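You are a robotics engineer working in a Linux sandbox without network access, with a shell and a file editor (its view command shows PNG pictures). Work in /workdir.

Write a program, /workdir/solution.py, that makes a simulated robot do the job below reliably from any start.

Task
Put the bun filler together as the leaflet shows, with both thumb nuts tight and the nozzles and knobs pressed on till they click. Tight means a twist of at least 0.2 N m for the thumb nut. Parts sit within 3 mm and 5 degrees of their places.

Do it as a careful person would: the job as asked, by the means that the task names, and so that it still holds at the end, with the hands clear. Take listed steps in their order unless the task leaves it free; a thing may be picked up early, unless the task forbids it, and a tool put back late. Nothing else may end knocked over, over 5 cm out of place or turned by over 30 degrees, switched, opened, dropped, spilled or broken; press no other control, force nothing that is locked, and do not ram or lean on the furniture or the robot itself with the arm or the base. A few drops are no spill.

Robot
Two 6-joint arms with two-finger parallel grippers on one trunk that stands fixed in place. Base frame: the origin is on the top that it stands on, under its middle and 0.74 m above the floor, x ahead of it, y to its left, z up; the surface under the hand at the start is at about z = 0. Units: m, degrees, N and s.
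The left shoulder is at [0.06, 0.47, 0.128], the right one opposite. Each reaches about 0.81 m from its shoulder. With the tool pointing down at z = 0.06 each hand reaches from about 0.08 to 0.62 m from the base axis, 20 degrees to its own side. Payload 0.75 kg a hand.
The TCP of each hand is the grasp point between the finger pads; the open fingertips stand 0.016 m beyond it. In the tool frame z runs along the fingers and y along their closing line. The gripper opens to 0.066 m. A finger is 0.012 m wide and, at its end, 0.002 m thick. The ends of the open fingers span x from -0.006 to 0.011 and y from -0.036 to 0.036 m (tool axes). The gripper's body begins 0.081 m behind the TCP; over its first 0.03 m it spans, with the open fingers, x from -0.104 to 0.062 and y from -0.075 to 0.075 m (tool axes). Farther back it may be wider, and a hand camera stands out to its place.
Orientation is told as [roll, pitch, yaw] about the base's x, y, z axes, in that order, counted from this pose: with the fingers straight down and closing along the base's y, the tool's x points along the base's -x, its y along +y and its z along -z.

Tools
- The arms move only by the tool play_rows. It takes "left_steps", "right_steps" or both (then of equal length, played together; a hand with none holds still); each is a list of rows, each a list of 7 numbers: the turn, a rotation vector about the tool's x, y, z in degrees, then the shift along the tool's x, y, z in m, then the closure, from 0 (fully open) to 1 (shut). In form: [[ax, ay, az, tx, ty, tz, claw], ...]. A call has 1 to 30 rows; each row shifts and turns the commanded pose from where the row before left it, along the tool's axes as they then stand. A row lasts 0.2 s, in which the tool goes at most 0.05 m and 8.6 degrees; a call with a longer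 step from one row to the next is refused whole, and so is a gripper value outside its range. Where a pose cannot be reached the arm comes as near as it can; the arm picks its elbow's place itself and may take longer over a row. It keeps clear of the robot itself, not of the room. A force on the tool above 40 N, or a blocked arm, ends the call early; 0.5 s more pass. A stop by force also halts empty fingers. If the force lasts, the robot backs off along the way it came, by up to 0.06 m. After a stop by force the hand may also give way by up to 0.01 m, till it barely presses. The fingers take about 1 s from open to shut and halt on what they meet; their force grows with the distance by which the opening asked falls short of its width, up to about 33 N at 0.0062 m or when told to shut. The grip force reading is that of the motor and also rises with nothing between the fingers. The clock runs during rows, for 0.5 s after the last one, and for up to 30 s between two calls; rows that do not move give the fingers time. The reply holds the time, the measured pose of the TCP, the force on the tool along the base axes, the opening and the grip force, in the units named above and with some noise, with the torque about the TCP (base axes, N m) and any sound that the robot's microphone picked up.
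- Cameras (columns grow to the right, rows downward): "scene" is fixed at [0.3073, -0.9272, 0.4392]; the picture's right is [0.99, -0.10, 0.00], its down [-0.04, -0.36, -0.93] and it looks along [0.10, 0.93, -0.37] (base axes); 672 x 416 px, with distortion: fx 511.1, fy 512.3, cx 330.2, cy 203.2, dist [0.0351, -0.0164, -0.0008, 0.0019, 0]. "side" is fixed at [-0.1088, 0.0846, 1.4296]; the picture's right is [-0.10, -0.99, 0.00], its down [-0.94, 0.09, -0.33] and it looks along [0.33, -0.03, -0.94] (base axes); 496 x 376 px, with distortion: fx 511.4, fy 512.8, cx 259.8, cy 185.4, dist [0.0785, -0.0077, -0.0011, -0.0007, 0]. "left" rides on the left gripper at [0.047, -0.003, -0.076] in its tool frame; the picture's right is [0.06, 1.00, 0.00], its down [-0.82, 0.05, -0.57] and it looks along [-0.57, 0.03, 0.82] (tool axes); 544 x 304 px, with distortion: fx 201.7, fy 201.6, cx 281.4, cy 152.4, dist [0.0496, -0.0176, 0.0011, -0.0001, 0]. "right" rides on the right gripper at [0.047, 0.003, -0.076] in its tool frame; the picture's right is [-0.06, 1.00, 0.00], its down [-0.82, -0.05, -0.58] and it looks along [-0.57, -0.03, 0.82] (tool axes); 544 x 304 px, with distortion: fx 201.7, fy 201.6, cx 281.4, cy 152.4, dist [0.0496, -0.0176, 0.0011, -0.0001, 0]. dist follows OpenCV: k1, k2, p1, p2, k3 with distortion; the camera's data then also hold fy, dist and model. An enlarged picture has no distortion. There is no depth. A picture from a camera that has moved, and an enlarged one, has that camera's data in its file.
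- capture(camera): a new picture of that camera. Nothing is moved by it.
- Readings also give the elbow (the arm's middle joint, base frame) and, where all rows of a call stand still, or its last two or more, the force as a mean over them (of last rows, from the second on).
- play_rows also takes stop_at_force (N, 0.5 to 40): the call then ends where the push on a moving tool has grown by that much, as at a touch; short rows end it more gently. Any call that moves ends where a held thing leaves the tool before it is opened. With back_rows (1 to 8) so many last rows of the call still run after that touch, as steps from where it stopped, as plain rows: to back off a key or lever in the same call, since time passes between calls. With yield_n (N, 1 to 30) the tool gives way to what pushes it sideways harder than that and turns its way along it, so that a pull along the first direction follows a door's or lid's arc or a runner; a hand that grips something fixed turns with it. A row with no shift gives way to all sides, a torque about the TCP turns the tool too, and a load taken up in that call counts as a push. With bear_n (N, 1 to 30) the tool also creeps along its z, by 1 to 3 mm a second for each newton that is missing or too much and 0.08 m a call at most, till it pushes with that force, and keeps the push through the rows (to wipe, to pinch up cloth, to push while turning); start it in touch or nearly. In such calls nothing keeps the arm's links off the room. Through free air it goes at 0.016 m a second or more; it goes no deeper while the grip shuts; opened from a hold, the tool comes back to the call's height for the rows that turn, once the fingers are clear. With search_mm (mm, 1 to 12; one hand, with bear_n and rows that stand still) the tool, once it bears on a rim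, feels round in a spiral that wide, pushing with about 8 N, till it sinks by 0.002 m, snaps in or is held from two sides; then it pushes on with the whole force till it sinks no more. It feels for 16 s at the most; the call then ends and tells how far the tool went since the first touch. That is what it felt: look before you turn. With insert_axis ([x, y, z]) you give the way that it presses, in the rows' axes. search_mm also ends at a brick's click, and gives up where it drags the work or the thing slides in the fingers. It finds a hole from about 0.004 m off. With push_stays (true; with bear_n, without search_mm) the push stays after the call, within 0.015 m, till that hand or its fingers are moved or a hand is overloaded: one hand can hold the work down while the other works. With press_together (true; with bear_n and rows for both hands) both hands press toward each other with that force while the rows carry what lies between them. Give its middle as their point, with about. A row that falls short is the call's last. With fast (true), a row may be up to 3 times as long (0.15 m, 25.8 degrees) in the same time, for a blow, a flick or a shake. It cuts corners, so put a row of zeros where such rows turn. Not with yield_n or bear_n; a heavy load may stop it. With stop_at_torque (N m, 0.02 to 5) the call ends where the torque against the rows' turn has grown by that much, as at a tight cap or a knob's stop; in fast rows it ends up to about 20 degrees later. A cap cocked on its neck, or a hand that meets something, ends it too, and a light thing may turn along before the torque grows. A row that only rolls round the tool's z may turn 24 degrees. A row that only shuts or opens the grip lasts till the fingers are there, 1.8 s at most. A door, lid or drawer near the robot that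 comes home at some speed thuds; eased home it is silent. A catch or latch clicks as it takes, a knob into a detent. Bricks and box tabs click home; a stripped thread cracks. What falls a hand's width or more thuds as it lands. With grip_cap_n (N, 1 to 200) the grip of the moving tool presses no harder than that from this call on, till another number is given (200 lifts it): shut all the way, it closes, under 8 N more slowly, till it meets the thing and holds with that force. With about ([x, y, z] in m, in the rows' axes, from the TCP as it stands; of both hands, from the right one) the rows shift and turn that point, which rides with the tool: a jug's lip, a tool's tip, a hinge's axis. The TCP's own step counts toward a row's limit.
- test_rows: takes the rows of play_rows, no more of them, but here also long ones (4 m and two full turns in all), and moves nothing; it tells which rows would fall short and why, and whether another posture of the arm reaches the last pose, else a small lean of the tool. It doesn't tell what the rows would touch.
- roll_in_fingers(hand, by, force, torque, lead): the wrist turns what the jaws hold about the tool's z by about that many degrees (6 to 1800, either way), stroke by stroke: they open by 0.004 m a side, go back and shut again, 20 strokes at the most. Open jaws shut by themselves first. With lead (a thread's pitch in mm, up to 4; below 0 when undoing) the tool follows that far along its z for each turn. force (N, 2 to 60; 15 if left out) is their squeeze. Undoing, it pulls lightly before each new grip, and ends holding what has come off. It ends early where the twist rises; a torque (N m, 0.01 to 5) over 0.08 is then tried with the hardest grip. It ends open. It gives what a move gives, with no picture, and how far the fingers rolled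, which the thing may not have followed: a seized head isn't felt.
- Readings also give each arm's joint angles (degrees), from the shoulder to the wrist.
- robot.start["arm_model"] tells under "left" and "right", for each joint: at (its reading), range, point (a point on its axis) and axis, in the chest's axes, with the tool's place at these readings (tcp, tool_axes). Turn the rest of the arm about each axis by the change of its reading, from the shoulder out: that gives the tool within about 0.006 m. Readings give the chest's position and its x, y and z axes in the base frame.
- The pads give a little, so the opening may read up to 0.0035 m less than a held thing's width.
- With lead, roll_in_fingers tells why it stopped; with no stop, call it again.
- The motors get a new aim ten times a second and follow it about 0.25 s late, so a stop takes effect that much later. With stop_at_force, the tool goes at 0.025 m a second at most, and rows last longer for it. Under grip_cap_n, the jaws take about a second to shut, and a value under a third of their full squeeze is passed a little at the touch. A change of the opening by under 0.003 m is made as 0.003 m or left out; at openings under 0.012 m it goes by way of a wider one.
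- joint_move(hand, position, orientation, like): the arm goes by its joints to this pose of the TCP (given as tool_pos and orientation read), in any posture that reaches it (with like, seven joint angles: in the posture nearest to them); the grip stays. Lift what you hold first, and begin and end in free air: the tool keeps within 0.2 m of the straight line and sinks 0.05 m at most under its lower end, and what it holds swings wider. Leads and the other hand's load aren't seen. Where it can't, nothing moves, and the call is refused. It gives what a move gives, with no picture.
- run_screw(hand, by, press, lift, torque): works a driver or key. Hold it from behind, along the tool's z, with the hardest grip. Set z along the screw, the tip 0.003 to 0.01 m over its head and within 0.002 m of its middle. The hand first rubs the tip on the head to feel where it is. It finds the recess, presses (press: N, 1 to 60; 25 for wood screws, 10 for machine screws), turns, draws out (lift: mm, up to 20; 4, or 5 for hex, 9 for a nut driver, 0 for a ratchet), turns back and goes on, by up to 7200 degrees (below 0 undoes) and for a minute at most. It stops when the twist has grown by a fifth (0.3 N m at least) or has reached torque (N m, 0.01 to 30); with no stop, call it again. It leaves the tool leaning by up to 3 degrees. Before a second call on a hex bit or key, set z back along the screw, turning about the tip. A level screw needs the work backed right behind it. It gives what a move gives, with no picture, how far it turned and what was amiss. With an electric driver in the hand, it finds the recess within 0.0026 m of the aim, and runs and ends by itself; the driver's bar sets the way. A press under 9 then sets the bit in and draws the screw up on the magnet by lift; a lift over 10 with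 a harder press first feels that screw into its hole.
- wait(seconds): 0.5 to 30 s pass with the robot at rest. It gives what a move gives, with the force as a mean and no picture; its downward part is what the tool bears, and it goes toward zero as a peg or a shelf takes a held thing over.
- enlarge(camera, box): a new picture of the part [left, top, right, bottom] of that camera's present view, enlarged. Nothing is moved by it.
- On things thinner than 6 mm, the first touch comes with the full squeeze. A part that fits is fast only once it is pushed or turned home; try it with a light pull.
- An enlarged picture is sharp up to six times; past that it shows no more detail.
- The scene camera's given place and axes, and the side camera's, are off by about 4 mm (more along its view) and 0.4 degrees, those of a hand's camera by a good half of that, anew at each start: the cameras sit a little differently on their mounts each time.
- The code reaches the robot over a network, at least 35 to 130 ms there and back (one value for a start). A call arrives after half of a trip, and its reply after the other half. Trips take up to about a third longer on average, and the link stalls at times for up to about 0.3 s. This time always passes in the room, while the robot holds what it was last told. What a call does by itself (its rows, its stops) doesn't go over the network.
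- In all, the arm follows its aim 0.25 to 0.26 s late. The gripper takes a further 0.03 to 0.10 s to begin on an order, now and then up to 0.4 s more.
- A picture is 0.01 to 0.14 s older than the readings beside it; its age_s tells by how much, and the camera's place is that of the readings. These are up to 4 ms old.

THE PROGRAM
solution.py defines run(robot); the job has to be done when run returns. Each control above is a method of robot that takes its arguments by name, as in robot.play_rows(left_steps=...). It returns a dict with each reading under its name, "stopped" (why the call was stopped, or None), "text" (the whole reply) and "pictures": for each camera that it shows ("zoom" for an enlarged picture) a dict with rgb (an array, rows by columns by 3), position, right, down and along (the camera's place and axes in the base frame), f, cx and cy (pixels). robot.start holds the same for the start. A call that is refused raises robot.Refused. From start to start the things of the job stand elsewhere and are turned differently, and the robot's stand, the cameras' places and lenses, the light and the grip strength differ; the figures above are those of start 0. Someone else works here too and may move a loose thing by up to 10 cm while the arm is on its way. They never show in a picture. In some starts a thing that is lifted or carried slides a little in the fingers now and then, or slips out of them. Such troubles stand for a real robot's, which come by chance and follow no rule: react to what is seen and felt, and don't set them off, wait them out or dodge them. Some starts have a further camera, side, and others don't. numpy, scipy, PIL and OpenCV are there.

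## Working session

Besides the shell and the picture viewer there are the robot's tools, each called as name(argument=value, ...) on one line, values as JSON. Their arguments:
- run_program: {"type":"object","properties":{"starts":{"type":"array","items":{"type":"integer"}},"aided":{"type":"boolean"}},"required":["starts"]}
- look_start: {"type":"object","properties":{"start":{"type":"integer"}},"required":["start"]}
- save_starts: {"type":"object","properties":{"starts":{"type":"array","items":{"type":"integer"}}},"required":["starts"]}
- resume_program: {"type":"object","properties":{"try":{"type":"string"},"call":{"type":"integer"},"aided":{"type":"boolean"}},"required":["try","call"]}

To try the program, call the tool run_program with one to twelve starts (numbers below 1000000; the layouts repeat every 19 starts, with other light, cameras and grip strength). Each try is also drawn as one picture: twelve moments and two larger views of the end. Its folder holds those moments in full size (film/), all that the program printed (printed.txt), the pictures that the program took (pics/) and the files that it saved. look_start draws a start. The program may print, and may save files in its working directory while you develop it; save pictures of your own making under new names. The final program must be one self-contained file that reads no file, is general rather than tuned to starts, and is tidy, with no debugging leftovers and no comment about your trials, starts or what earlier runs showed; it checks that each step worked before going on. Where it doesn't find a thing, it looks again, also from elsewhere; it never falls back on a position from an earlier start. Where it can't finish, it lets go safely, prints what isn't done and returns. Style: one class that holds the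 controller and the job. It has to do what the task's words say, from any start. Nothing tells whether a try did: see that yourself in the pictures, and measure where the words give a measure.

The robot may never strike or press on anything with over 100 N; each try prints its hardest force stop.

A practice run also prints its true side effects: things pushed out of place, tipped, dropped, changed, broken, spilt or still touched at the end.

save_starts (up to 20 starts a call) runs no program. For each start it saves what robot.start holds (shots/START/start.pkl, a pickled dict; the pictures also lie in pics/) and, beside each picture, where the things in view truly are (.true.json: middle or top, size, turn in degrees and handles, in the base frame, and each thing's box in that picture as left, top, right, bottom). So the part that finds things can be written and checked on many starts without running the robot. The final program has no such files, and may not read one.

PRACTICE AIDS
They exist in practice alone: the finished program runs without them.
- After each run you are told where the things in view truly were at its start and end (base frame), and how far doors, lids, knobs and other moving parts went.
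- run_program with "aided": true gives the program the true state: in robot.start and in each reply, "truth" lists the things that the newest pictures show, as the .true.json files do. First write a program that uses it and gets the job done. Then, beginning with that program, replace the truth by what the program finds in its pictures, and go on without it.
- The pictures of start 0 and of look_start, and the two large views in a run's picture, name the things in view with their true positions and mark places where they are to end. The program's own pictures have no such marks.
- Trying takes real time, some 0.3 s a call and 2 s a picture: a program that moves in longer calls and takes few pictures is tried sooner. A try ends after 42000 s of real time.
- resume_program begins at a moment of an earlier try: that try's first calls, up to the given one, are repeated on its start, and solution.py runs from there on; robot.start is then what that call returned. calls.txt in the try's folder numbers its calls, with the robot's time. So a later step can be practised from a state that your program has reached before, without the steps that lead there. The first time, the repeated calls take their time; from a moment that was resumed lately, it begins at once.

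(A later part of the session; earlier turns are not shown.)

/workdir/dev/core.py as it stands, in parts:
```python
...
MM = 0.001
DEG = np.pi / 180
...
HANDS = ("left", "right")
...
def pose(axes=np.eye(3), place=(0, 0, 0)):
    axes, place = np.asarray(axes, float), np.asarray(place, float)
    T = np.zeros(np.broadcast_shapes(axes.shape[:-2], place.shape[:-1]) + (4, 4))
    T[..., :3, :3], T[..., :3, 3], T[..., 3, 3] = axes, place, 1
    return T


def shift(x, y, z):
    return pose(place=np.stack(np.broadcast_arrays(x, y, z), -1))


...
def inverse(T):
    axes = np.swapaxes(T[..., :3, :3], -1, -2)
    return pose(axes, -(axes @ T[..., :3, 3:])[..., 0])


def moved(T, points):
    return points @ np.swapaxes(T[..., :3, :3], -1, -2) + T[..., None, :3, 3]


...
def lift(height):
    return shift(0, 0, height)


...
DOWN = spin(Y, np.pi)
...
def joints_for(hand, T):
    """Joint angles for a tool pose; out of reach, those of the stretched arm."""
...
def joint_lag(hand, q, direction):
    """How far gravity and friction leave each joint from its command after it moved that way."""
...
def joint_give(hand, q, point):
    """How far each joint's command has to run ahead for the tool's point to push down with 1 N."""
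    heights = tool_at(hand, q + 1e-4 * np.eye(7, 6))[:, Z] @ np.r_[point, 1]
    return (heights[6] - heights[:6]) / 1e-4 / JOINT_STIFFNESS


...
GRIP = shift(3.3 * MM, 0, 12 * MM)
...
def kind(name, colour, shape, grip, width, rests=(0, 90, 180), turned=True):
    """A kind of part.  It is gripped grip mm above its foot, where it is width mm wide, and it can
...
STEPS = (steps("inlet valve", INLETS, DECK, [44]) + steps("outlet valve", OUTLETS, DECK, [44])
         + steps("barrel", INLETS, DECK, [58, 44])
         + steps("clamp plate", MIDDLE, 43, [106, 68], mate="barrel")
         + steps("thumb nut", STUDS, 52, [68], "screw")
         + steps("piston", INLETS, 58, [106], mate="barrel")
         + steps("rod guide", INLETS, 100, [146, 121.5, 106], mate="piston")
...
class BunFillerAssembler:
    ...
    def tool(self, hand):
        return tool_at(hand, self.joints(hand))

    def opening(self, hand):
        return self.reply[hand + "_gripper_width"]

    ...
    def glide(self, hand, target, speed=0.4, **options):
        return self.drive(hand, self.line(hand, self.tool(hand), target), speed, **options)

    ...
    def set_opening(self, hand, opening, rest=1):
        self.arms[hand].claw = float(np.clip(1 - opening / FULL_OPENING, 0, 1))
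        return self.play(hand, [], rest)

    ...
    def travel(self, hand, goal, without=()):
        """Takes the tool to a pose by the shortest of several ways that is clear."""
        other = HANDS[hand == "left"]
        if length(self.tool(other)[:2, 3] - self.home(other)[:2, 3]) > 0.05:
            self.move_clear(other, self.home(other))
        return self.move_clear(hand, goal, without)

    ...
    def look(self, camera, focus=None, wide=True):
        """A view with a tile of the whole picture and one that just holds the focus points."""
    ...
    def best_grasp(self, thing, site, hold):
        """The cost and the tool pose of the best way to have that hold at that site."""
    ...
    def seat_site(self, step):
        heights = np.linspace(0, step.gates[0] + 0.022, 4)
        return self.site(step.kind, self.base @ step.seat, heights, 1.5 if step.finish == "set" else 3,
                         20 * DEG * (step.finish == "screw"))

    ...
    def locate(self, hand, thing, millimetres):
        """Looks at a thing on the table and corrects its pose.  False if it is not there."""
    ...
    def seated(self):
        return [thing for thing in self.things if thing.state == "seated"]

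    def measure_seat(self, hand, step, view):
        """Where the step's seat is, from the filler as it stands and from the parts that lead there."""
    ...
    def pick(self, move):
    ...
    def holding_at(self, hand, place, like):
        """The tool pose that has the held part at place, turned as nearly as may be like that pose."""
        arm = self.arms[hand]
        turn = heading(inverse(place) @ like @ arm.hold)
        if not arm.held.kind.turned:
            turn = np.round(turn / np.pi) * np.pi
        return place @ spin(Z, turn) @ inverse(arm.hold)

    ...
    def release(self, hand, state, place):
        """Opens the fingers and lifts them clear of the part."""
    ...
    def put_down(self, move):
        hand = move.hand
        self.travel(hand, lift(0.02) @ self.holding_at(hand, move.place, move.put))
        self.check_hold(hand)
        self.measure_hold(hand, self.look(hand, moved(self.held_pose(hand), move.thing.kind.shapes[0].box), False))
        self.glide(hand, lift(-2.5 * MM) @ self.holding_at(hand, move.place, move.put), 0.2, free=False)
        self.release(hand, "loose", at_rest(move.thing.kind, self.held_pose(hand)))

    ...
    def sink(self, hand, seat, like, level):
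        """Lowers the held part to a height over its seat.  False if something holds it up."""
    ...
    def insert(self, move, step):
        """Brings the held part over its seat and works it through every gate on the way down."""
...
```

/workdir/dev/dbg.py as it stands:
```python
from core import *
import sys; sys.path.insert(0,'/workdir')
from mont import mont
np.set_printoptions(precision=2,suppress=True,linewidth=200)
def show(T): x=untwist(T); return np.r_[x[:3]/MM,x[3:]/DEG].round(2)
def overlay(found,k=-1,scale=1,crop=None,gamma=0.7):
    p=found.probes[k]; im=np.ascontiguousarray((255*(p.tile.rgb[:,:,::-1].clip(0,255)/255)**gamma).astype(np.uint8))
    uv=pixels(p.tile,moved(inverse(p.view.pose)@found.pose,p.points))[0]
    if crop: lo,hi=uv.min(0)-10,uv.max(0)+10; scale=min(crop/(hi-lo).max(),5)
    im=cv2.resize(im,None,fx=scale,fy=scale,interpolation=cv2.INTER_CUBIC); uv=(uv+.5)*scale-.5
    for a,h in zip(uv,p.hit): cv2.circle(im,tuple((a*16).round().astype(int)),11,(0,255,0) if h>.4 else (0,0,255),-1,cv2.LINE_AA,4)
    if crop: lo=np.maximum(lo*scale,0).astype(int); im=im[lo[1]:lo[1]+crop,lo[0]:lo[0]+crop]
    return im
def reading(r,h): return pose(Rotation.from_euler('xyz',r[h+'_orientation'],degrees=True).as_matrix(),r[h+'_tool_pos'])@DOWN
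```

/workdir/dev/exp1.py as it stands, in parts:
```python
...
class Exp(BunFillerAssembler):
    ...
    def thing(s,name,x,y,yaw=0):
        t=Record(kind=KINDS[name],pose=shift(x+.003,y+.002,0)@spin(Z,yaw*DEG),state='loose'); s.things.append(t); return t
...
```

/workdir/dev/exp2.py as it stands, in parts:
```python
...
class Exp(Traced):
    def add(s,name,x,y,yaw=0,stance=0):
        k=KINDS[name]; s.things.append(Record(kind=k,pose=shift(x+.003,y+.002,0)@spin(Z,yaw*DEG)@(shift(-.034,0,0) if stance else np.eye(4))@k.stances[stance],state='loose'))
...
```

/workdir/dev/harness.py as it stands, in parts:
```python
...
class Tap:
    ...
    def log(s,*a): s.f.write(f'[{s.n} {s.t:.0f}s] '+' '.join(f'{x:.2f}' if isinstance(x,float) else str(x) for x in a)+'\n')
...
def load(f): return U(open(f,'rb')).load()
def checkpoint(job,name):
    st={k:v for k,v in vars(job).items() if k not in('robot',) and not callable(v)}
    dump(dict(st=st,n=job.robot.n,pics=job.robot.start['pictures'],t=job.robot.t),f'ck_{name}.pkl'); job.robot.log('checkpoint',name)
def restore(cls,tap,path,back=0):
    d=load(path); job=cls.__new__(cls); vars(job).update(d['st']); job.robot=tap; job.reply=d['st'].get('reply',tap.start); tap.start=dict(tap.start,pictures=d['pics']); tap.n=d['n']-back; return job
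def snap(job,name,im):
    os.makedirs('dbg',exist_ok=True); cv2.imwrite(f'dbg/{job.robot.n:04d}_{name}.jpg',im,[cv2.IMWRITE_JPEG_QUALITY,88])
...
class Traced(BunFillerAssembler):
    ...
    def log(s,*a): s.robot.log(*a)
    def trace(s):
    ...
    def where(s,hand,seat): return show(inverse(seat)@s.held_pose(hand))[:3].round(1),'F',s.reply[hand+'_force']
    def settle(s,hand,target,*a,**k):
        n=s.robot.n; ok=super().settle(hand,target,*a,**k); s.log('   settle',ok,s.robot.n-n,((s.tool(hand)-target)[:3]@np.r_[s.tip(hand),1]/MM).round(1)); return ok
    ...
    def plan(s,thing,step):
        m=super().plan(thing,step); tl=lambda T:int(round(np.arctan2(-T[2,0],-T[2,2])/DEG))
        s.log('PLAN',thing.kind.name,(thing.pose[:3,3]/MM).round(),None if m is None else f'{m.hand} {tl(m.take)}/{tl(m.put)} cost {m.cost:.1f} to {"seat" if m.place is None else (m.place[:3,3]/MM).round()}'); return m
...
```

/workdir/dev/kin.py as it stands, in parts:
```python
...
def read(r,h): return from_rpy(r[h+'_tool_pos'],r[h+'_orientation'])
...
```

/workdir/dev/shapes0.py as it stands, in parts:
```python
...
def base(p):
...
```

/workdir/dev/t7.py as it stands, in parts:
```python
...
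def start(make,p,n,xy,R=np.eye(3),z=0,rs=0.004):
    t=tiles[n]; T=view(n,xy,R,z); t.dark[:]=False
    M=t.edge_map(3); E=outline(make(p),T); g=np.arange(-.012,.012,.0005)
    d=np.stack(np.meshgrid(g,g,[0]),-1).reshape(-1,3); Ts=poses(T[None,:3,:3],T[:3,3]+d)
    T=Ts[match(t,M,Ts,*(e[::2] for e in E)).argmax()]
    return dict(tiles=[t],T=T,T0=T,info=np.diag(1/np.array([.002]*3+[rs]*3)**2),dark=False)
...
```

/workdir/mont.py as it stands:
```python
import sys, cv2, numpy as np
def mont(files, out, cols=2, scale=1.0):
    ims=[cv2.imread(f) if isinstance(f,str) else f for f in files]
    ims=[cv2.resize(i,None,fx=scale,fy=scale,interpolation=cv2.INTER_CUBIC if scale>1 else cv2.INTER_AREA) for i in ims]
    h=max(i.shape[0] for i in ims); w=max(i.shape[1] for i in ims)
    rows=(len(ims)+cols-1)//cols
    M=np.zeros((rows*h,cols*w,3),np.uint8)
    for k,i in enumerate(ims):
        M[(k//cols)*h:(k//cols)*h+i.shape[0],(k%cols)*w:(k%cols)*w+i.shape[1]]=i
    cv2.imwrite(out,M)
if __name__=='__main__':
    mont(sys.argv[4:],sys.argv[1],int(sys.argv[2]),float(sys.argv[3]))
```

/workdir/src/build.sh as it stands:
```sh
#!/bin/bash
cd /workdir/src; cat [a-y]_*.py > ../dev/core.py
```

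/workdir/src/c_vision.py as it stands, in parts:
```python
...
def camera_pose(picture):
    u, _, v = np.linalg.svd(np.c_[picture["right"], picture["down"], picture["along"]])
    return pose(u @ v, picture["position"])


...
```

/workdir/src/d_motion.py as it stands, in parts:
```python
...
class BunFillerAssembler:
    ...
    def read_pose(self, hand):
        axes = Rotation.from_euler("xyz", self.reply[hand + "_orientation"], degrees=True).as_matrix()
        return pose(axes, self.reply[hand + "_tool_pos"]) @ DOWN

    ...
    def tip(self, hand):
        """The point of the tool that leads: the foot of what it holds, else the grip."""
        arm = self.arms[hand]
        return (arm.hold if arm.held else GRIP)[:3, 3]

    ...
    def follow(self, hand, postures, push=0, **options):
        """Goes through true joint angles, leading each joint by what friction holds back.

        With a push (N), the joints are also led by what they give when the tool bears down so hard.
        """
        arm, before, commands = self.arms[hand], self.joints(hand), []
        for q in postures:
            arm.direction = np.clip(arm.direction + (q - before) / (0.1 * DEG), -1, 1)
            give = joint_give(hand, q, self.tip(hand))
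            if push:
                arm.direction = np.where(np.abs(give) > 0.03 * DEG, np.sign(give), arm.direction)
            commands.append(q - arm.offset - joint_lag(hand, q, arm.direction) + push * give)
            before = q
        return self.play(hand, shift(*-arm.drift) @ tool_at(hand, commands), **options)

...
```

```bash
cd /workdir; tail -60 runs/019_start0/texts.txt | cut -c1-220; python mont.py v/a.png 2 1 runs/019_start0/dbg/0268_locate_seek.jpg runs/019_start0/dbg/0270_locate_seek.jpg; ls runs/019_start0/film
```

```text
left_gripper_width: 0.048
left_gripper_force: 0.0
left_joint angles: [21.7, -21.6, 0.0, 103.3, -1.3, 98.6, -1.4]
left_elbow: [0.009, 0.49, 0.429]
right_tool_pos: [0.1738, 0.0732, 0.0169]
right_orientation: [-4.2, -8.9, 71.0]
right_force: [0.1, 2.1, 3.8]
right_torque: [-0.25, 0.02, -0.04]
right_gripper_width: 0.0655
right_gripper_force: 0.0
right_joint angles: [80.2, 41.5, 0.0, 67.8, -6.3, 62.7, 11.9]
right_elbow: [0.1022, -0.2298, 0.313]
right joints allow a turn about the tool's z of: [160.0, -180.0]
chest position: [0.0001, -0.0, 0.1281]
chest axes: [[1.0, 0.0, 0.0], [0.0, 1.0, 0.0], [0.0, 0.0, 1.0]]
--- 273 play_rows {'right_steps': 2}
time_s: 355.3
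left_tool_pos: [0.2854, 0.3852, 0.2726]
left_orientation: [1.3, 0.2, -22.8]
left_force: [1.7, -0.2, -0.4]
left_mean force: [1.4, -0.68, 0.04]
left_torque: [0.04, 0.02, 0.07]
left_gripper_width: 0.048
left_gripper_force: 0.0
left_joint angles: [21.7, -21.6, 0.0, 103.3, -1.3, 98.6, -1.4]
left_elbow: [0.009, 0.49, 0.429]
right_tool_pos: [0.1738, 0.0729, 0.0165]
right_orientation: [-4.2, -8.9, 71.0]
right_force: [0.2, 3.5, 7.0]
right_mean force: [-0.26, 2.52, 6.58]
right_torque: [-0.25, -0.13, -0.08]
right_gripper_width: 0.0553
right_gripper_force: 32.7
right_joint angles: [80.2, 41.5, 0.0, 67.9, -6.3, 62.7, 11.9]
right_elbow: [0.1022, -0.2298, 0.313]
right joints allow a turn about the tool's z of: [160.0, -180.0]
chest position: [0.0001, -0.0, 0.1281]
chest axes: [[1.0, 0.0, 0.0], [0.0, 1.0, 0.0], [0.0, 0.0, 1.0]]
--- 274 play_rows {'right_steps': 4}
time_s: 357.6
left_tool_pos: [0.2855, 0.3851, 0.2727]
left_orientation: [1.3, 0.2, -22.8]
left_force: [1.8, -0.9, 3.4]
left_torque: [0.09, 0.17, 0.02]
left_gripper_width: 0.048
left_gripper_force: 0.0
left_joint angles: [21.7, -21.6, 0.0, 103.3, -1.3, 98.5, -1.4]
left_elbow: [0.009, 0.49, 0.429]
right_tool_pos: [0.1751, 0.0743, 0.0429]
right_orientation: [-4.6, -9.0, 70.9]
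right_force: [-0.8, -4.0, -0.6]
right_torque: [0.0, -0.06, 0.0]
right_gripper_width: 0.0
right_gripper_force: 24.2
right_joint angles: [80.2, 40.0, 0.0, 65.4, -6.5, 66.6, 11.8]
right_elbow: [0.101, -0.2349, 0.3189]
right joints allow a turn about the tool's z of: [160.0, -180.0]
chest position: [0.0001, -0.0, 0.1281]
chest axes: [[1.0, 0.0, 0.0], [0.0, 1.0, 0.0], [0.0, 0.0, 1.0]]
stopped in row 4 (right hand): the held thing left the tool; the commanded pose is now the measured one
00_135s.png
01_152s.png
02_160s.png
03_179s.png
04_201s.png
05_211s.png
06_235s.png
07_249s.png
08_277s.png
09_308s.png
10_327s.png
11_358s.png
```

View /workdir/v/a.png

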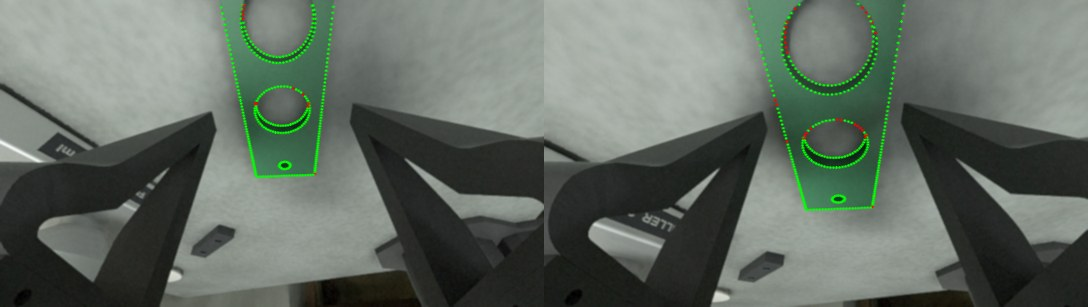

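View /workdir/runs/019_start0/film.png

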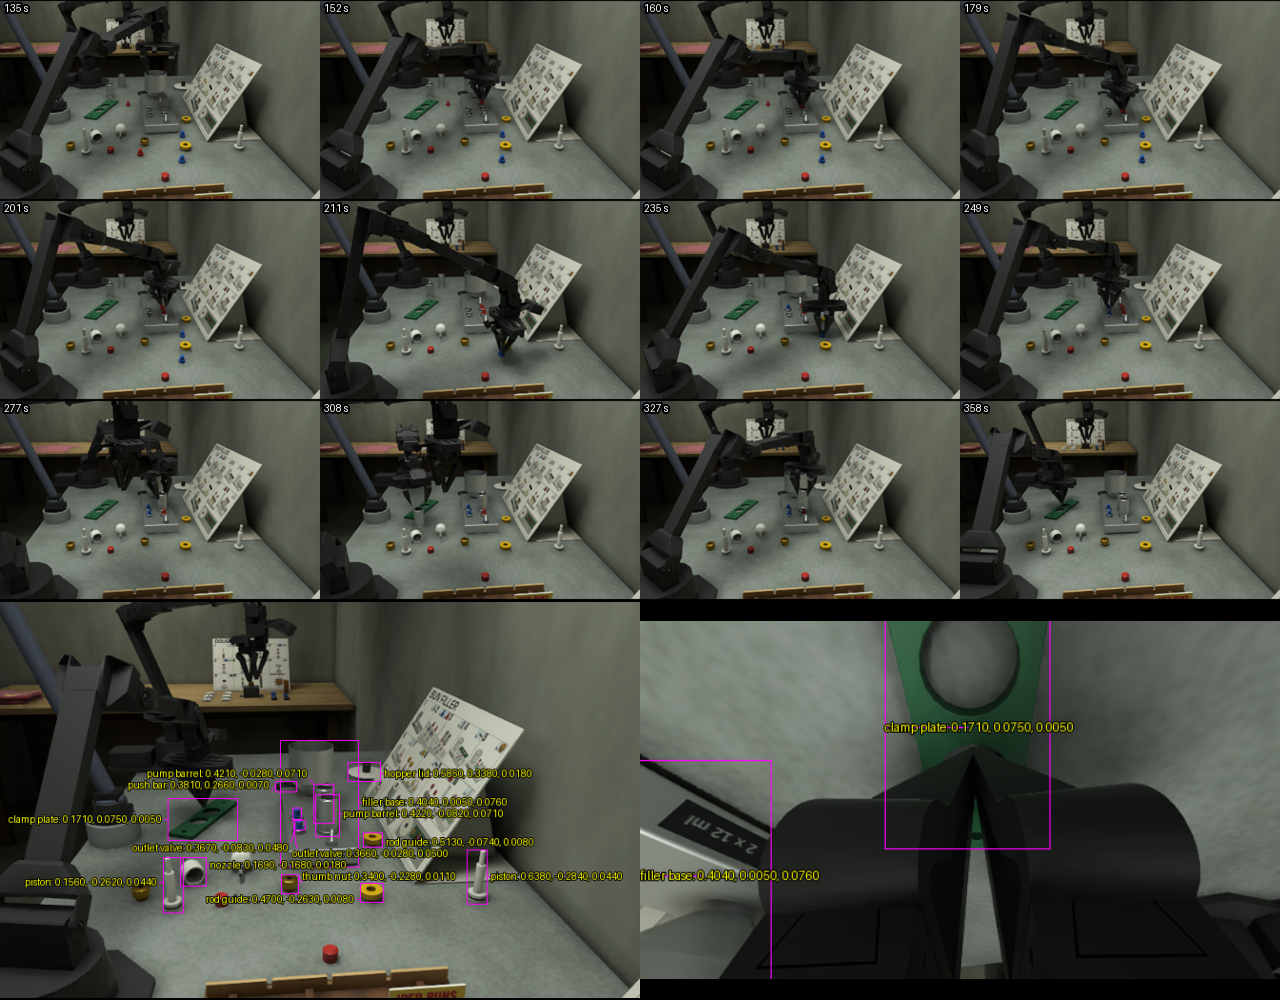

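```bash
cd /workdir; cat > solution.py <<'EOF'
import sys; sys.path.insert(0,'/workdir/dev')
from harness import *
from exp2 import *
def run(robot):
    tap=Tap(robot); s=restore(Exp,tap,"/workdir/runs/019_start0/ck_5.pkl",0); s.trace()
    try:
        step=STEPS[6]; t=[t for t in s.things if t.kind is step.kind][0]
        m=s.plan(t,step); hand=m.hand; kind=t.kind
        grasp=inverse(t.pose)@m.take
        s.set_opening(hand,0.066); s.travel(hand,lift(0.042)@m.take); s.locate(hand,t,6)
        s.settle(hand,lift(0.011)@t.pose@grasp,(2,3),3); s.locate(hand,t,1.5)
        for dz in (0,-1.5):
            s.settle(hand,lift(dz*MM)@t.pose@grasp,(1.8,1.0))
            s.log('at',show(inverse(t.pose)@s.tool(hand)@GRIP@DOWN),s.reply[hand+'_force'])
            s.set_opening(hand,0,2)
            s.log('shut',show(inverse(t.pose)@s.tool(hand)@GRIP@DOWN),s.reply[hand+'_force'],s.opening(hand)/MM)
            v=s.look('scene',moved(s.tool(hand),np.array([(0,-.04,0),(0,.04,.02)])),False); snap(s,'scene',v.tiles[0].pic['rgb'][:,:,::-1])
            v=s.look(hand,moved(s.tool(hand),np.array([(-.03,-.04,0),(.03,.04,.02)])),False); snap(s,'hand',v.tiles[0].pic['rgb'][:,:,::-1])
            for k in range(4):
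                ok=s.glide(hand,lift(0.006)@s.tool(hand))
                s.log('up',ok,show(inverse(t.pose)@s.tool(hand)@GRIP@DOWN),s.reply[hand+'_force'],s.opening(hand)/MM)
            v=s.look('scene',moved(s.tool(hand),np.array([(0,-.04,0),(0,.04,.02)])),False); snap(s,'scene',v.tiles[0].pic['rgb'][:,:,::-1])
            if s.opening(hand)>0.05: break
            s.set_opening(hand,0.066); s.locate(hand,t,3)
    except Exception: tap.log(traceback.format_exc())
EOF
sed -n 262,268p runs/019_start0/calls.txt | cut -c1-150
```

```text
262 341.7 s play_rows
263 342.9 s play_rows
264 344.6 s play_rows
265 344.7 s enlarge
266 345.7 s play_rows
267 349.2 s play_rows
268 349.2 s enlarge
```

resume_program(try="019_start0", call=265)

```text
start 0: the program ran to its end; ended at 361 s after 15 calls; force stops 0; side effects: fl plate is still touched; picture: runs/020_start0/film.png
truly, at the start (base frame, m): filler base middle [0.404, 0.005, 0.076], turned -90.0 degrees; inlet valve middle [0.282, 0.111, 0.011], turned -2.0 degrees; outlet valve middle [0.475, -0.188, 0.011], turned 172.0 degrees; pump barrel middle [0.193, 0.233, 0.035], turned -137.0 degrees; piston middle [0.638, -0.284, 0.044], turned 81.0 degrees; rod guide middle [0.47, -0.263, 0.008], turned 119.0 degrees; inlet valve middle [0.323, -0.285, 0.011], turned 68.0 degrees; outlet valve middle [0.444, -0.332, 0.011], turned -169.0 degrees; pump barrel middle [0.245, 0.395, 0.035], turned -36.0 degrees; piston middle [0.156, -0.262, 0.044], turned -156.0 degrees; rod guide middle [0.513, -0.074, 0.008], turned -97.0 degrees; clamp plate middle [0.17, 0.075, 0.005], turned 67.0 degrees; push bar middle [0.381, 0.266, 0.007], turned -153.0 degrees; hopper lid middle [0.585, 0.338,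 0.018], turned 109.0 degrees; thumb nut middle [0.34, -0.228, 0.011], turned 26.0 degrees; nozzle middle [0.169, -0.168, 0.018], turned 114.0 degrees
truly, at the end (base frame, m): filler base middle [0.404, 0.005, 0.076], turned -90.0 degrees; inlet valve middle [0.423, -0.082, 0.05], turned -17.0 degrees; outlet valve middle [0.366, -0.083, 0.049], turned 125.0 degrees; pump barrel middle [0.421, -0.028, 0.071], turned -135.0 degrees; piston middle [0.638, -0.284, 0.044], turned 81.0 degrees; rod guide middle [0.47, -0.263, 0.008], turned 119.0 degrees; inlet valve middle [0.422, -0.028, 0.049], turned 84.0 degrees; outlet valve middle [0.366, -0.028, 0.05], turned -139.0 degrees; pump barrel middle [0.243, 0.395, 0.035], turned -33.0 degrees; piston middle [0.156, -0.262, 0.044], turned -156.0 degrees; rod guide middle [0.513, -0.074, 0.008], turned -97.0 degrees; clamp plate middle [0.171, 0.075, 0.028], turned 66.0 degrees; push bar middle [0.381, 0.266, 0.007], turned -153.0 degrees; hopper lid middle [0.585, 0.338, 0.018], turned 109.0 degrees; thumb nut middle [0.34, -0.228, 0.011], turned 26.0 degrees; nozzle middle [0.169, -0.168, 0.018], turned 114.0 degrees
```

```bash
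cd /workdir; ./lg 020; python mont.py v/a.png 3 0.6 runs/020_start0/dbg/*scene.jpg runs/020_start0/dbg/*hand.jpg; diff <(head -265 runs/019_start0/calls.txt) <(head -265 runs/020_start0/calls.txt) | head -10; cat runs/020_start0/printed.txt
```

```text
[265 346s] PLAN clamp plate [173. 77. 0.] right 10/10 cost 2.7 to seat
[268 351s] locate seek q0.82 e269 [-0.9 -1.4 0.1 -0. 0.4 -0.6]
[269 353s] settle True 1 [-0.2 -0.7 3.]
[270 353s] locate seek q0.79 e291 [0.5 -0.4 0.5 0.1 0.3 0.1]
[272 356s] settle True 2 [-0.4 -0.5 -0.6]
[272 356s] at [-0.61 0.23 6.39 -0.18 -9.78 0.16] [-0.1, 6.4, 1.5]
[273 357s] shut [-0.92 0.2 5.99 -0.18 -9.78 0.05] [-0.7, 2.2, 1.7] 55.50
[276 358s] up True [-1.27 0.21 11.03 -0.39 -9.27 0.02] [1.3, 0.0, -5.5] 55.50
[277 359s] up True [-1.62 -0.31 17.87 -0.59 -8.77 0.01] [1.7, -0.4, -6.5] 55.50
[278 360s] up True [-1.75 -0.77 23.82 -0.78 -8.37 -0.01] [0.0, -0.7, -5.9] 55.50
[279 361s] up True [-0.33 -0.33 29.4 -0.86 -8.37 0.04] [-0.1, -0.3, -5.7] 55.50
233,265c233,265
< 233 295.4 s play_rows
< 234 295.5 s enlarge
< 235 301.1 s play_rows
< 236 301.2 s enlarge
< 237 303.0 s play_rows
< 238 304.0 s play_rows
< 239 305.2 s play_rows
< 240 307.0 s play_rows
< 241 308.1 s play_rows
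```

View /workdir/v/a.png

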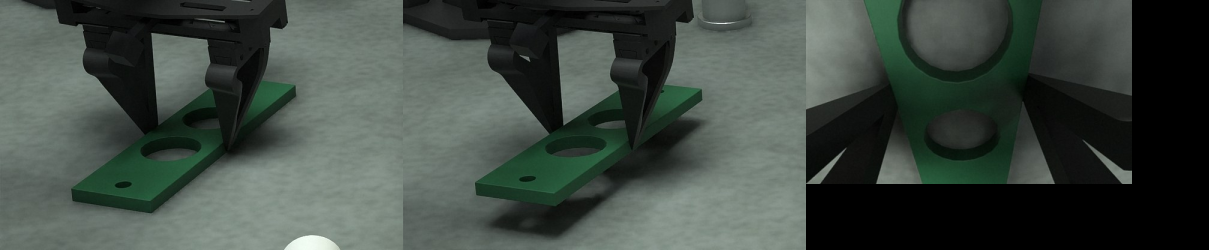

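```bash
cd /workdir; python mont.py v/a.png 2 1 runs/019_start0/dbg/0132_done.jpg runs/019_start0/dbg/0159_done.jpg runs/019_start0/dbg/0179_done.jpg runs/019_start0/dbg/0199_done.jpg; ./lg 019 | grep -E "sink|stir|STEP|measure_seat" | head -40
```

```text
[111 136s] STEP 0 inlet valve
[124 152s] measure_seat seek q0.36 e413 [-0.3 0.8 1.5 -0. -0.2 -0.2]
[126 155s] stir from [-0.8 -0.2 5.4] F [2.2, 3.2, 10.7]
[127 158s] sink 2.00 True [0.3 -0.8 3.4] F [-1.7, -2.3, 5.4]
[128 159s] sink -3.00 True [-0.6 0.1 1.8] F [3.1, 5.6, 12.5]
[132 163s] STEP 1 inlet valve
[144 177s] measure_seat seek q0.36 e586 [0.3 -0.1 1.9 0.1 0.1 0.2]
[147 182s] stir from [-1. 1.7 6.1] F [-1.6, 0.0, 7.6]
[148 185s] sink 2.00 False [-1.1 1.7 5.2] F [-2.8, -3.0, 6.6]
[152 189s] stir from [-1. 1.6 6.7] F [0.1, -0.9, 7.7]
[153 193s] sink 2.00 True [-0.5 0.9 4.] F [-0.4, 0.3, 8.2]
[154 194s] stir from [-1.3 1.4 3.] F [-1.3, -2.6, 11.1]
[155 197s] sink -3.00 False [-1.4 1.4 3.1] F [-3.4, -2.8, 9.0]
[159 201s] STEP 2 outlet valve
[171 216s] measure_seat seek q0.42 e755 [-0.1 -0.4 2.2 -1.4 -0.3 -0.1]
[174 220s] sink 2.00 True [0.4 0. 4.] F [3.7, 4.1, 8.5]
[175 221s] sink -3.00 True [-0.3 0.5 1.8] F [2.8, 3.1, 10.5]
[179 225s] STEP 3 outlet valve
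[192 241s] measure_seat seek q0.53 e545 [-0.1 -1. 3.7 -1.2 0.4 0.1]
[194 244s] sink 2.00 True [0.1 1. 3.9] F [0.7, 1.5, 5.2]
[195 245s] sink -3.00 True [-0.3 1.1 1.] F [2.3, 2.3, 10.7]
[199 249s] STEP 4 barrel
[212 266s] measure_seat seek q0.49 e670 [0.8 -0.1 -0. -0.8 -0.1 0.2]
[214 270s] sink 16.00 True [-0.9 -0.6 11.1] F [10.8, -15.3, -0.4]
[218 274s] stir from [-0.3 0.5 7.9] F [4.3, -6.0, -1.6]
[219 277s] sink 2.00 True [-2.3 -0.5 -0.1] F [0.4, -0.4, 2.9]
[219 277s] sink -3.00 True [-2.3 -0.5 -0.1] F [0.4, -0.4, 2.9]
[223 281s] STEP 5 barrel
[253 327s] measure_seat seek q0.45 e1074 [0.1 0.5 -0.3 0.1 -0.5 -0.2]
[255 330s] stir from [-0.2 0.9 21.5] F [4.4, 3.4, -0.7]
[256 333s] sink 16.00 True [2.1 -1. 8.6] F [-9.4, -11.7, -5.8]
[260 338s] stir from [-0.6 0.7 6.] F [11.9, 12.8, -0.7]
[261 341s] sink 2.00 True [0.8 -0.8 0.7] F [-0.2, 0.2, 2.6]
[261 341s] sink -3.00 True [0.8 -0.8 0.7] F [-0.2, 0.2, 2.6]
[265 345s] STEP 6 clamp plate
```

View /workdir/v/a.png

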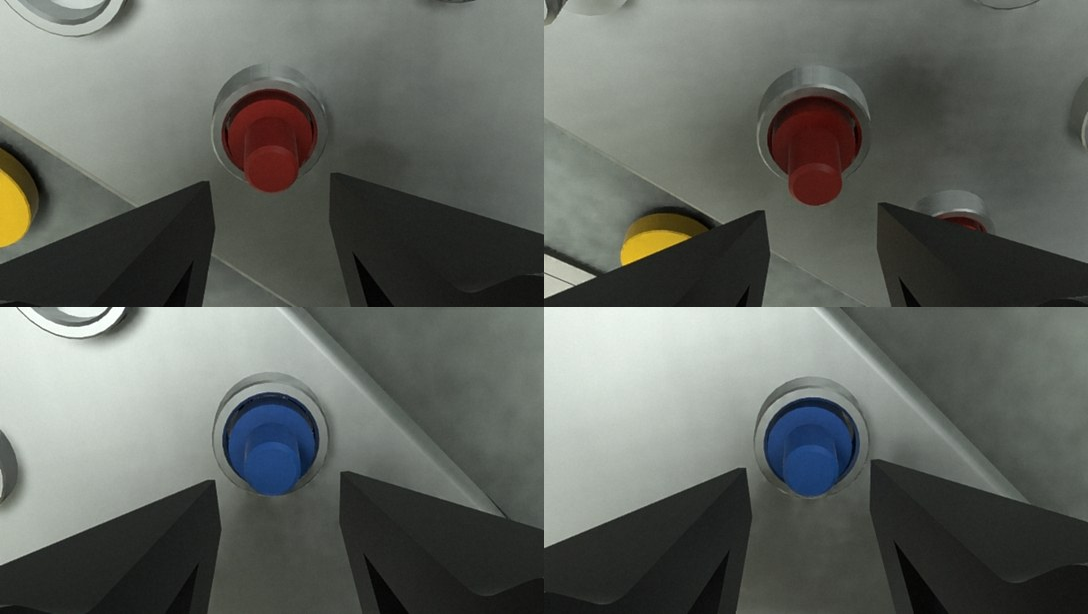

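```bash
cd /workdir; cat > dev/t25.py <<'EOF'
from harness import *
st=pickle.load(open('/workdir/shots/0/start.pkl','rb')); p=st['pictures']['scene']; T=camera_pose(p)
def bp(u,v,z):
    d=T[:3,:3]@np.array([(u-p['cx'])/p['f'],(v-p['cy'])/p['f'],1]); return T[:3,3]+d*(z-T[2,3])/d[2]
for n,u,v,z in (('knob',232,312,.009),('knob',347,369,.009),('nut',147,305,.011),('nut1',304,296,.011),('noz',253,262,.018),('noz1',203,282,.018)): print(n,bp(u,v,z).round(3).tolist())
im=p['rgb'][220:400,120:420,::-1]; cv2.imwrite('/workdir/v/a.png',cv2.resize(im,None,fx=3,fy=3,interpolation=cv2.INTER_CUBIC))
im=st['pictures']['side']['rgb'][:,:,::-1]; cv2.imwrite('/workdir/v/b.png',cv2.resize(im,None,fx=2,fy=2,interpolation=cv2.INTER_CUBIC))
EOF
cd dev; python t25.py; cd ..; python mont.py v/a.png 2 0.8 v/a.png v/b.png
```

```text
knob [0.23, -0.265, 0.009]
knob [0.383, -0.409, 0.009]
nut [0.1, -0.236, 0.011]
nut1 [0.339, -0.235, 0.011]
noz [0.256, -0.127, 0.018]
noz1 [0.178, -0.187, 0.018]
```

View /workdir/v/a.png

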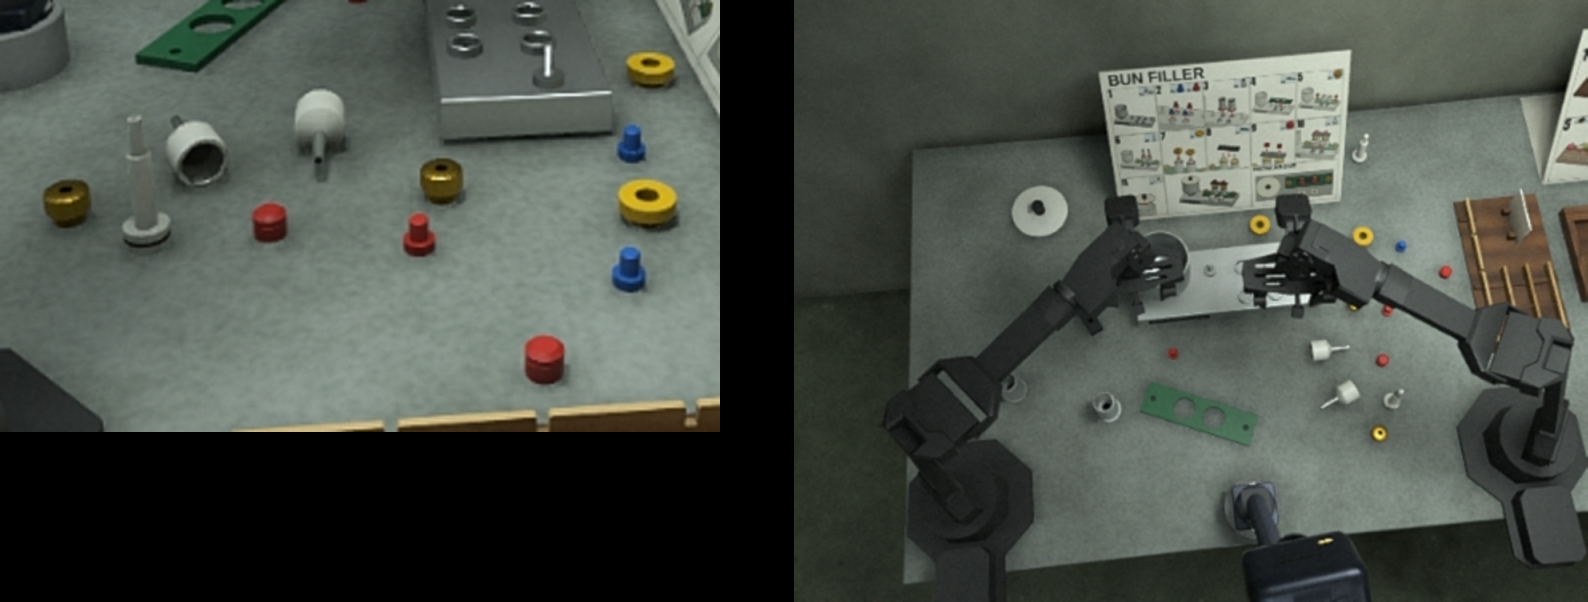

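```bash
cd /workdir; python - <<'EOF'
import re
p='src/d_motion.py'; s=open(p).read()
s=s.replace('''        for q in postures:
            arm.direction = np.clip(arm.direction + (q - before) / (0.1 * DEG), -1, 1)
            give = joint_give(hand, q, self.tip(hand))
            if push:
                arm.direction = np.where(np.abs(give) > 0.03 * DEG, np.sign(give), arm.direction)
            commands.append(q - arm.offset - joint_lag(hand, q, arm.direction) + push * give)''','''        for q, force in zip(postures, np.broadcast_to(push, len(postures))):
            arm.direction = np.clip(arm.direction + (q - before) / (0.1 * DEG), -1, 1)
            give = joint_give(hand, q, self.tip(hand))
            if force:
                arm.direction = np.where(np.abs(give) > 0.03 * DEG, np.sign(give), arm.direction)
            commands.append(q - arm.offset - joint_lag(hand, q, arm.direction) + force * give)''')
open(p,'w').write(s)
EOF
bash src/build.sh
cat > dev/exp3.py <<'EOF'
from exp2 import *
class Exp3(Exp):
    def resync(s):
        for h in HANDS:
            s.reply=s.robot.wait(seconds=0.5)
            s.reply=s.robot.joint_move(hand=h,position=list(np.array(s.reply[h+'_tool_pos'])+(0,0,.002)),orientation=s.reply[h+'_orientation'])
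            a=s.arms[h]; a.command=s.read_pose(h); a.direction=np.zeros(6)
    def seed2(s):
        for a in (('knob',.227,-.260),('knob',.381,-.404),('thumb nut',.098,-.231),('nozzle',.251,-.138,-92,1)): s.add(*a)
    def bear(s,hand,target,force):
        q=joints_for(hand,target); ramp=np.linspace(0,force,int(force/5)+2)[1:]
        s.follow(hand,[q]*len(ramp),push=ramp,rest=2)
        s.log('   bear',force,((s.tool(hand)-target)[:3]@np.r_[s.tip(hand),1]/MM).round(1),show(inverse(target)@s.tool(hand))[3:].round(1),s.reply[hand+'_force'],s.opening(hand)/MM)
    def ease(s,hand,target): s.follow(hand,[joints_for(hand,target)]*2)
    def fetch(s,step):
        while True:
            m=min((m for t in s.things if t.kind is step.kind and t.state=='loose' for m in [s.plan(t,step)] if m),key=lambda m:m.cost)
            try: s.pick(m)
            except RuntimeError as e:
                s.log('SETBACK',e); m.thing.state='loose'; s.set_opening(m.hand,.06); s.glide(m.hand,lift(.04)@s.tool(m.hand)); s.locate(m.hand,m.thing,12); continue
            if m.place is None: return m
            s.put_down(m)
    def pic(s,hand,T,kind,name='done'):
        snap(s,name,s.look(hand,moved(T,kind.shapes[0].box*1.5),False).tiles[0].pic['rgb'][:,:,::-1])
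    def scene(s,T,r=.05,name='scene'):
        snap(s,name,s.look('scene',T[:3,3]+np.array([(-r,0,-r/2),(r,0,r)]),False).tiles[0].pic['rgb'][:,:,::-1])
    def do(s,i,forces=(6,)):
        step=STEPS[i]; s.log('STEP',i,step.kind.name); m=s.fetch(step); seat=s.insert(m,step); hand=m.hand
        if step.finish=='set':
            s.sink(hand,seat,m.put,-3*MM); home=s.holding_at(hand,seat,m.put)
            for f in forces: s.bear(hand,home,f)
            s.ease(hand,home)
            s.release(hand,'seated',step.seat); s.pic(hand,seat,step.kind)
        return m,seat
    def press_top(s,step,top,forces):
        site=s.seat_site(step); k=step.kind; t=[t for t in s.seated() if t.pose is step.seat or np.allclose(t.pose,step.seat)][0]
        c,hand,T=min(((c,HANDS[side],T) for side in (0,1) for c,T in [s.best_grasp(t,site,side*len(k.holds)+17)]),key=lambda o:o[0])
        s.set_opening(hand,0); T=lift(top+3.9*MM-k.grip)@T; s.travel(hand,lift(.03)@T)
        v=s.look(hand,moved(s.base@step.seat,k.shapes[0].box*2)); seat=s.measure_seat(hand,step,v); T=seat@inverse(s.base@step.seat)@T
        s.settle(hand,lift(.008)@T,(1.3,2.5),3); s.glide(hand,T,free=False)
        for f in forces: s.bear(hand,T,f)
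        s.scene(seat); s.ease(hand,T); s.glide(hand,lift(.03)@T)
EOF
cat > solution.py <<'EOF'
import sys; sys.path.insert(0,'/workdir/dev')
from exp3 import *
def run(robot):
    tap=Tap(robot); s=restore(Exp3,tap,"/workdir/runs/019_start0/ck_5.pkl",0); s.trace()
    try:
        s.resync(); s.seed2()
        b=[t for t in s.seated() if t.kind.name=='barrel' and t.pose[0,3]>.06][0]; b.state='loose'; b.pose=shift(.246,.397,0)
        s.press_top(STEPS[2],22*MM,(5,10,15,20,26)); s.press_top(STEPS[1],22*MM,(5,10,15,20,26))
        s.do(5); s.do(6); checkpoint(s,6)
        m,seat=s.do(8); s.m,s.seat=m,seat; s.scene(seat); checkpoint(s,'nut')
    except Exception: tap.log(traceback.format_exc())
EOF
```

```text
(no output)
```

resume_program(try="019_start0", call=265)

```text
start 0: the program ran to its end; ended at 536 s after 140 calls; force stops 0; side effects: fl nut0 is still touched; picture: runs/021_start0/film.png
truly, at the start (base frame, m): filler base middle [0.404, 0.005, 0.076], turned -90.0 degrees; inlet valve middle [0.282, 0.111, 0.011], turned -2.0 degrees; outlet valve middle [0.475, -0.188, 0.011], turned 172.0 degrees; pump barrel middle [0.193, 0.233, 0.035], turned -137.0 degrees; piston middle [0.638, -0.284, 0.044], turned 81.0 degrees; rod guide middle [0.47, -0.263, 0.008], turned 119.0 degrees; inlet valve middle [0.323, -0.285, 0.011], turned 68.0 degrees; outlet valve middle [0.444, -0.332, 0.011], turned -169.0 degrees; pump barrel middle [0.245, 0.395, 0.035], turned -36.0 degrees; piston middle [0.156, -0.262, 0.044], turned -156.0 degrees; rod guide middle [0.513, -0.074, 0.008], turned -97.0 degrees; clamp plate middle [0.17, 0.075, 0.005], turned 67.0 degrees; push bar middle [0.381, 0.266, 0.007], turned -153.0 degrees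; hopper lid middle [0.585, 0.338, 0.018], turned 109.0 degrees; thumb nut middle [0.34, -0.228, 0.011], turned 26.0 degrees; nozzle middle [0.169, -0.168, 0.018], turned 114.0 degrees
truly, at the end (base frame, m): filler base middle [0.404, 0.005, 0.076], turned -90.0 degrees; outlet valve middle [0.366, -0.083, 0.049], turned 125.0 degrees; pump barrel middle [0.421, -0.028, 0.071], turned -134.0 degrees; piston middle [0.638, -0.284, 0.044], turned 81.0 degrees; rod guide middle [0.47, -0.263, 0.008], turned 119.0 degrees; outlet valve middle [0.366, -0.028, 0.047], turned -139.0 degrees; pump barrel middle [0.422, -0.082, 0.071], turned -105.0 degrees; piston middle [0.156, -0.262, 0.044], turned -156.0 degrees; rod guide middle [0.513, -0.074, 0.008], turned -97.0 degrees; clamp plate middle [0.421, -0.055, 0.048], turned 91.0 degrees; push bar middle [0.381, 0.266, 0.007], turned -153.0 degrees; hopper lid middle [0.585, 0.338, 0.018], turned 109.0 degrees; thumb nut middle [0.422, -0.14, 0.071], turned 57.0 degrees; nozzle middle [0.169, -0.168, 0.018], turned 114.0 degrees; thumb nut middle [0.102, -0.231, 0.011], turned 148.0 degrees; nozzle middle [0.258, -0.169, 0.018], turned -89.0 degrees
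```

```bash
cd /workdir; ./lg 021 | grep -vE "measure_hold|locate" | cut -c1-150; python mont.py v/a.png 3 0.7 runs/021_start0/dbg/*scene.jpg runs/021_start0/dbg/*done.jpg
```

```text
[273 354s] measure_seat seek q0.42 e1308 [-0.7 -1. 3.9 -1.2 0.2 0.3]
[276 358s] settle False 3 [-1.7 -0. 0.5]
[278 360s] bear 5 [-0.8 -0. -1.5] [0.2 0.6 0.] [-3.9, -4.9, 10.5] 0.00
[279 362s] bear 10 [-0.7 -0.2 -2.9] [0.3 0.8 0.] [-6.0, -8.1, 12.6] 0.00
[280 364s] bear 15 [-0.6 -0.6 -3.] [0.5 0.7 -0.] [1.1, 2.5, 22.9] 0.00
[281 366s] bear 20 [-0.7 -0.8 -3.] [0.5 0.6 -0.] [5.5, 8.3, 29.3] 0.00
[282 368s] bear 26 [-0.6 -0.7 -3.] [0.3 0.7 -0.] [0.9, 1.5, 29.1] 0.00
[289 374s] measure_seat seek q0.42 e1088 [-0.1 1. 1.7 0.1 -0.6 -0.2]
[291 377s] settle True 2 [0.5 -1.1 -0.1]
[293 379s] bear 5 [0.1 -1.3 1.8] [0. 0.5 -0.] [-4.1, -5.2, 9.2] 0.00
[294 381s] bear 10 [0.2 -1.5 0.4] [-0.1 0.6 -0.] [2.7, 2.9, 16.7] 0.00
[295 383s] bear 15 [-0.1 -1.2 -0.7] [-0.2 0.7 -0.] [-5.4, -8.2, 16.1] 0.00
[296 385s] bear 20 [-0.1 -1.4 -0.7] [-0.2 0.9 0.] [7.8, 6.7, 30.4] 0.00
[297 387s] bear 26 [-0.1 -1.5 -0.7] [-0.1 0.7 0.2] [9.2, 8.6, 37.0] 0.00
[300 390s] STEP 5 barrel
[300 390s] PLAN barrel [246. 397. 0.] left 0/0 cost 4.1 to [180. -75. 0.]
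[305 399s] settle True 1 [0.5 0. 0.5]
[307 401s] settle True 1 [0.6 0. 0.2]
[310 404s] hold True [3.9 0.5 11.2] axis [0.8 0.2] w 35.50
[312 409s] hold True [4. 0.5 11.1] axis [0.5 0.3] w 35.50
[316 415s] PLAN barrel [180. -76. 1.] right 0/0 cost 2.0 to seat
[322 426s] settle True 2 [-1.7 -0.7 -0.3]
[324 428s] settle True 1 [-1.1 -0.1 1.]
[327 431s] hold True [3.3 -0.1 12.3] axis [1.1 0.] w 35.50
[330 435s] hold True [3.4 -0.1 12.1] axis [0.9 -0.] w 35.50
[330 435s] measure_seat seek q0.46 e1178 [-0.5 0.7 1.3 0.3 0. -0.3]
[333 439s] settle False 3 [-0.4 0.2 -3.]
[334 440s] sink 16.00 True [0.4 -0.8 15.9] F [13.6, 15.7, -0.6]
[335 442s] settle True 1 [-1.1 -0.6 0.1]
[336 443s] sink 2.00 True [-0. -0.3 4.4] F [12.3, 13.7, -0.9]
[337 444s] sink -3.00 True [-0. -0.4 1.] F [12.3, 13.0, -0.9]
[338 445s] bear 6 [-0.3 -0.2 0.6] [-0.2 1. 0.] [0.0, 1.4, 10.2] 35.50
[343 450s] STEP 6 clamp plate
[343 450s] PLAN clamp plate [173. 77. 0.] right 10/10 cost 2.7 to seat
[347 457s] settle True 1 [-0.3 -1.1 0.7]
[349 458s] settle True 1 [0.1 0. 0.9]
[352 462s] hold True [3.1 -0.2 11.3] axis [-9.4 -0.6] w 55.30
[355 466s] hold True [3. -0.2 11.5] axis [-9.3 -0.7] w 55.30
[355 466s] measure_seat seek q0.33 e1299 [-1.3 -0.2 0.3 -0.2 0.2 0.]
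[355 466s] measure_seat fit q0.32 e220 [-0.3 -0.4 0. -0.2 -0.1 -0.]
[355 466s] measure_seat fit q0.02 e201 [0.2 0.4 -0. -0.2 0.1 0.]
[358 470s] settle False 3 [-0.4 0.7 2.6]
[359 472s] stir from [-1.8 0.4 69.6] F [7.9, 9.5, 9.4]
[360 475s] sink 57.00 False [-1.5 -0.6 69.3] F [-0.8, 1.0, 11.2]
[363 478s] settle True 2 [0.3 0.4 2.]
[364 480s] stir from [-1.5 -0.3 68.7] F [8.2, 8.9, 9.5]
[365 483s] sink 57.00 False [-0.4 -1.5 68.2] F [0.3, 3.1, 15.2]
[368 484s] hold True [2.8 -0.1 11.3] axis [-12.4 -0.3] w 55.30
[368 484s] measure_seat seek q0.44 e1390 [-0.3 0.2 1.2 -0.2 -0. 0.3]
[368 484s] measure_seat fit q0.51 e169 [-0.2 -0.1 -0. 0.2 -0. -0.]
[368 484s] measure_seat fit q0.41 e276 [0.8 0.2 0.1 -0. -0.5 -0.]
[371 489s] settle True 3 [-0.2 -0.9 0.2]
[372 490s] stir from [-0.2 2.1 63.2] F [6.7, 8.3, 1.9]
[374 494s] stir from [-0.3 1.7 61.4] F [7.5, 8.3, 3.3]
[375 498s] sink 57.00 True [1.6 -0.9 49.6] F [-3.4, -1.6, 0.6]
[378 501s] settle True 3 [0.5 -0.5 -0.7]
[379 502s] stir from [-0.1 0.4 23.4] F [8.1, 7.1, 1.5]
[380 505s] sink 19.00 True [-0.1 -1.2 11.4] F [3.1, 4.3, 2.8]
[381 507s] sink -3.00 True [-0.7 0.2 0.2] F [3.0, 3.1, 15.5]
[382 508s] bear 6 [0.1 0.7 0.2] [-0. 0.4 0.2] [7.6, 10.5, 19.2] 55.30
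[387 513s] checkpoint 6
[387 513s] STEP 8 thumb nut
[387 513s] PLAN thumb nut [343. -226. 0.] right 0/0 cost 2.2 to seat
[387 513s] PLAN thumb nut [101. -229. 0.] right 0/0 cost 2.2 to seat
[391 519s] settle True 1 [0.4 1. 1.]
[393 521s] settle True 1 [-0.6 -0.6 1.2]
[396 524s] hold False [2.9 -0. 12.3] axis [0.3 0.1] w 26.00
[399 527s] hold True [2.6 -0.2 11.1] axis [0.9 0.3] w 26.00
[399 527s] measure_seat seek q0.50 e571 [-1.2 -0.2 0.4 -0.7 0. 0.2]
[402 531s] settle True 3 [-0.2 0.5 -0.5]
[403 532s] stir from [-1.7 0.2 16.8] F [8.8, 9.2, 5.4]
[404 536s] sink 10.00 True [0.2 -0.4 8.8] F [10.0, 10.1, 6.4]
[405 536s] checkpoint nut
```

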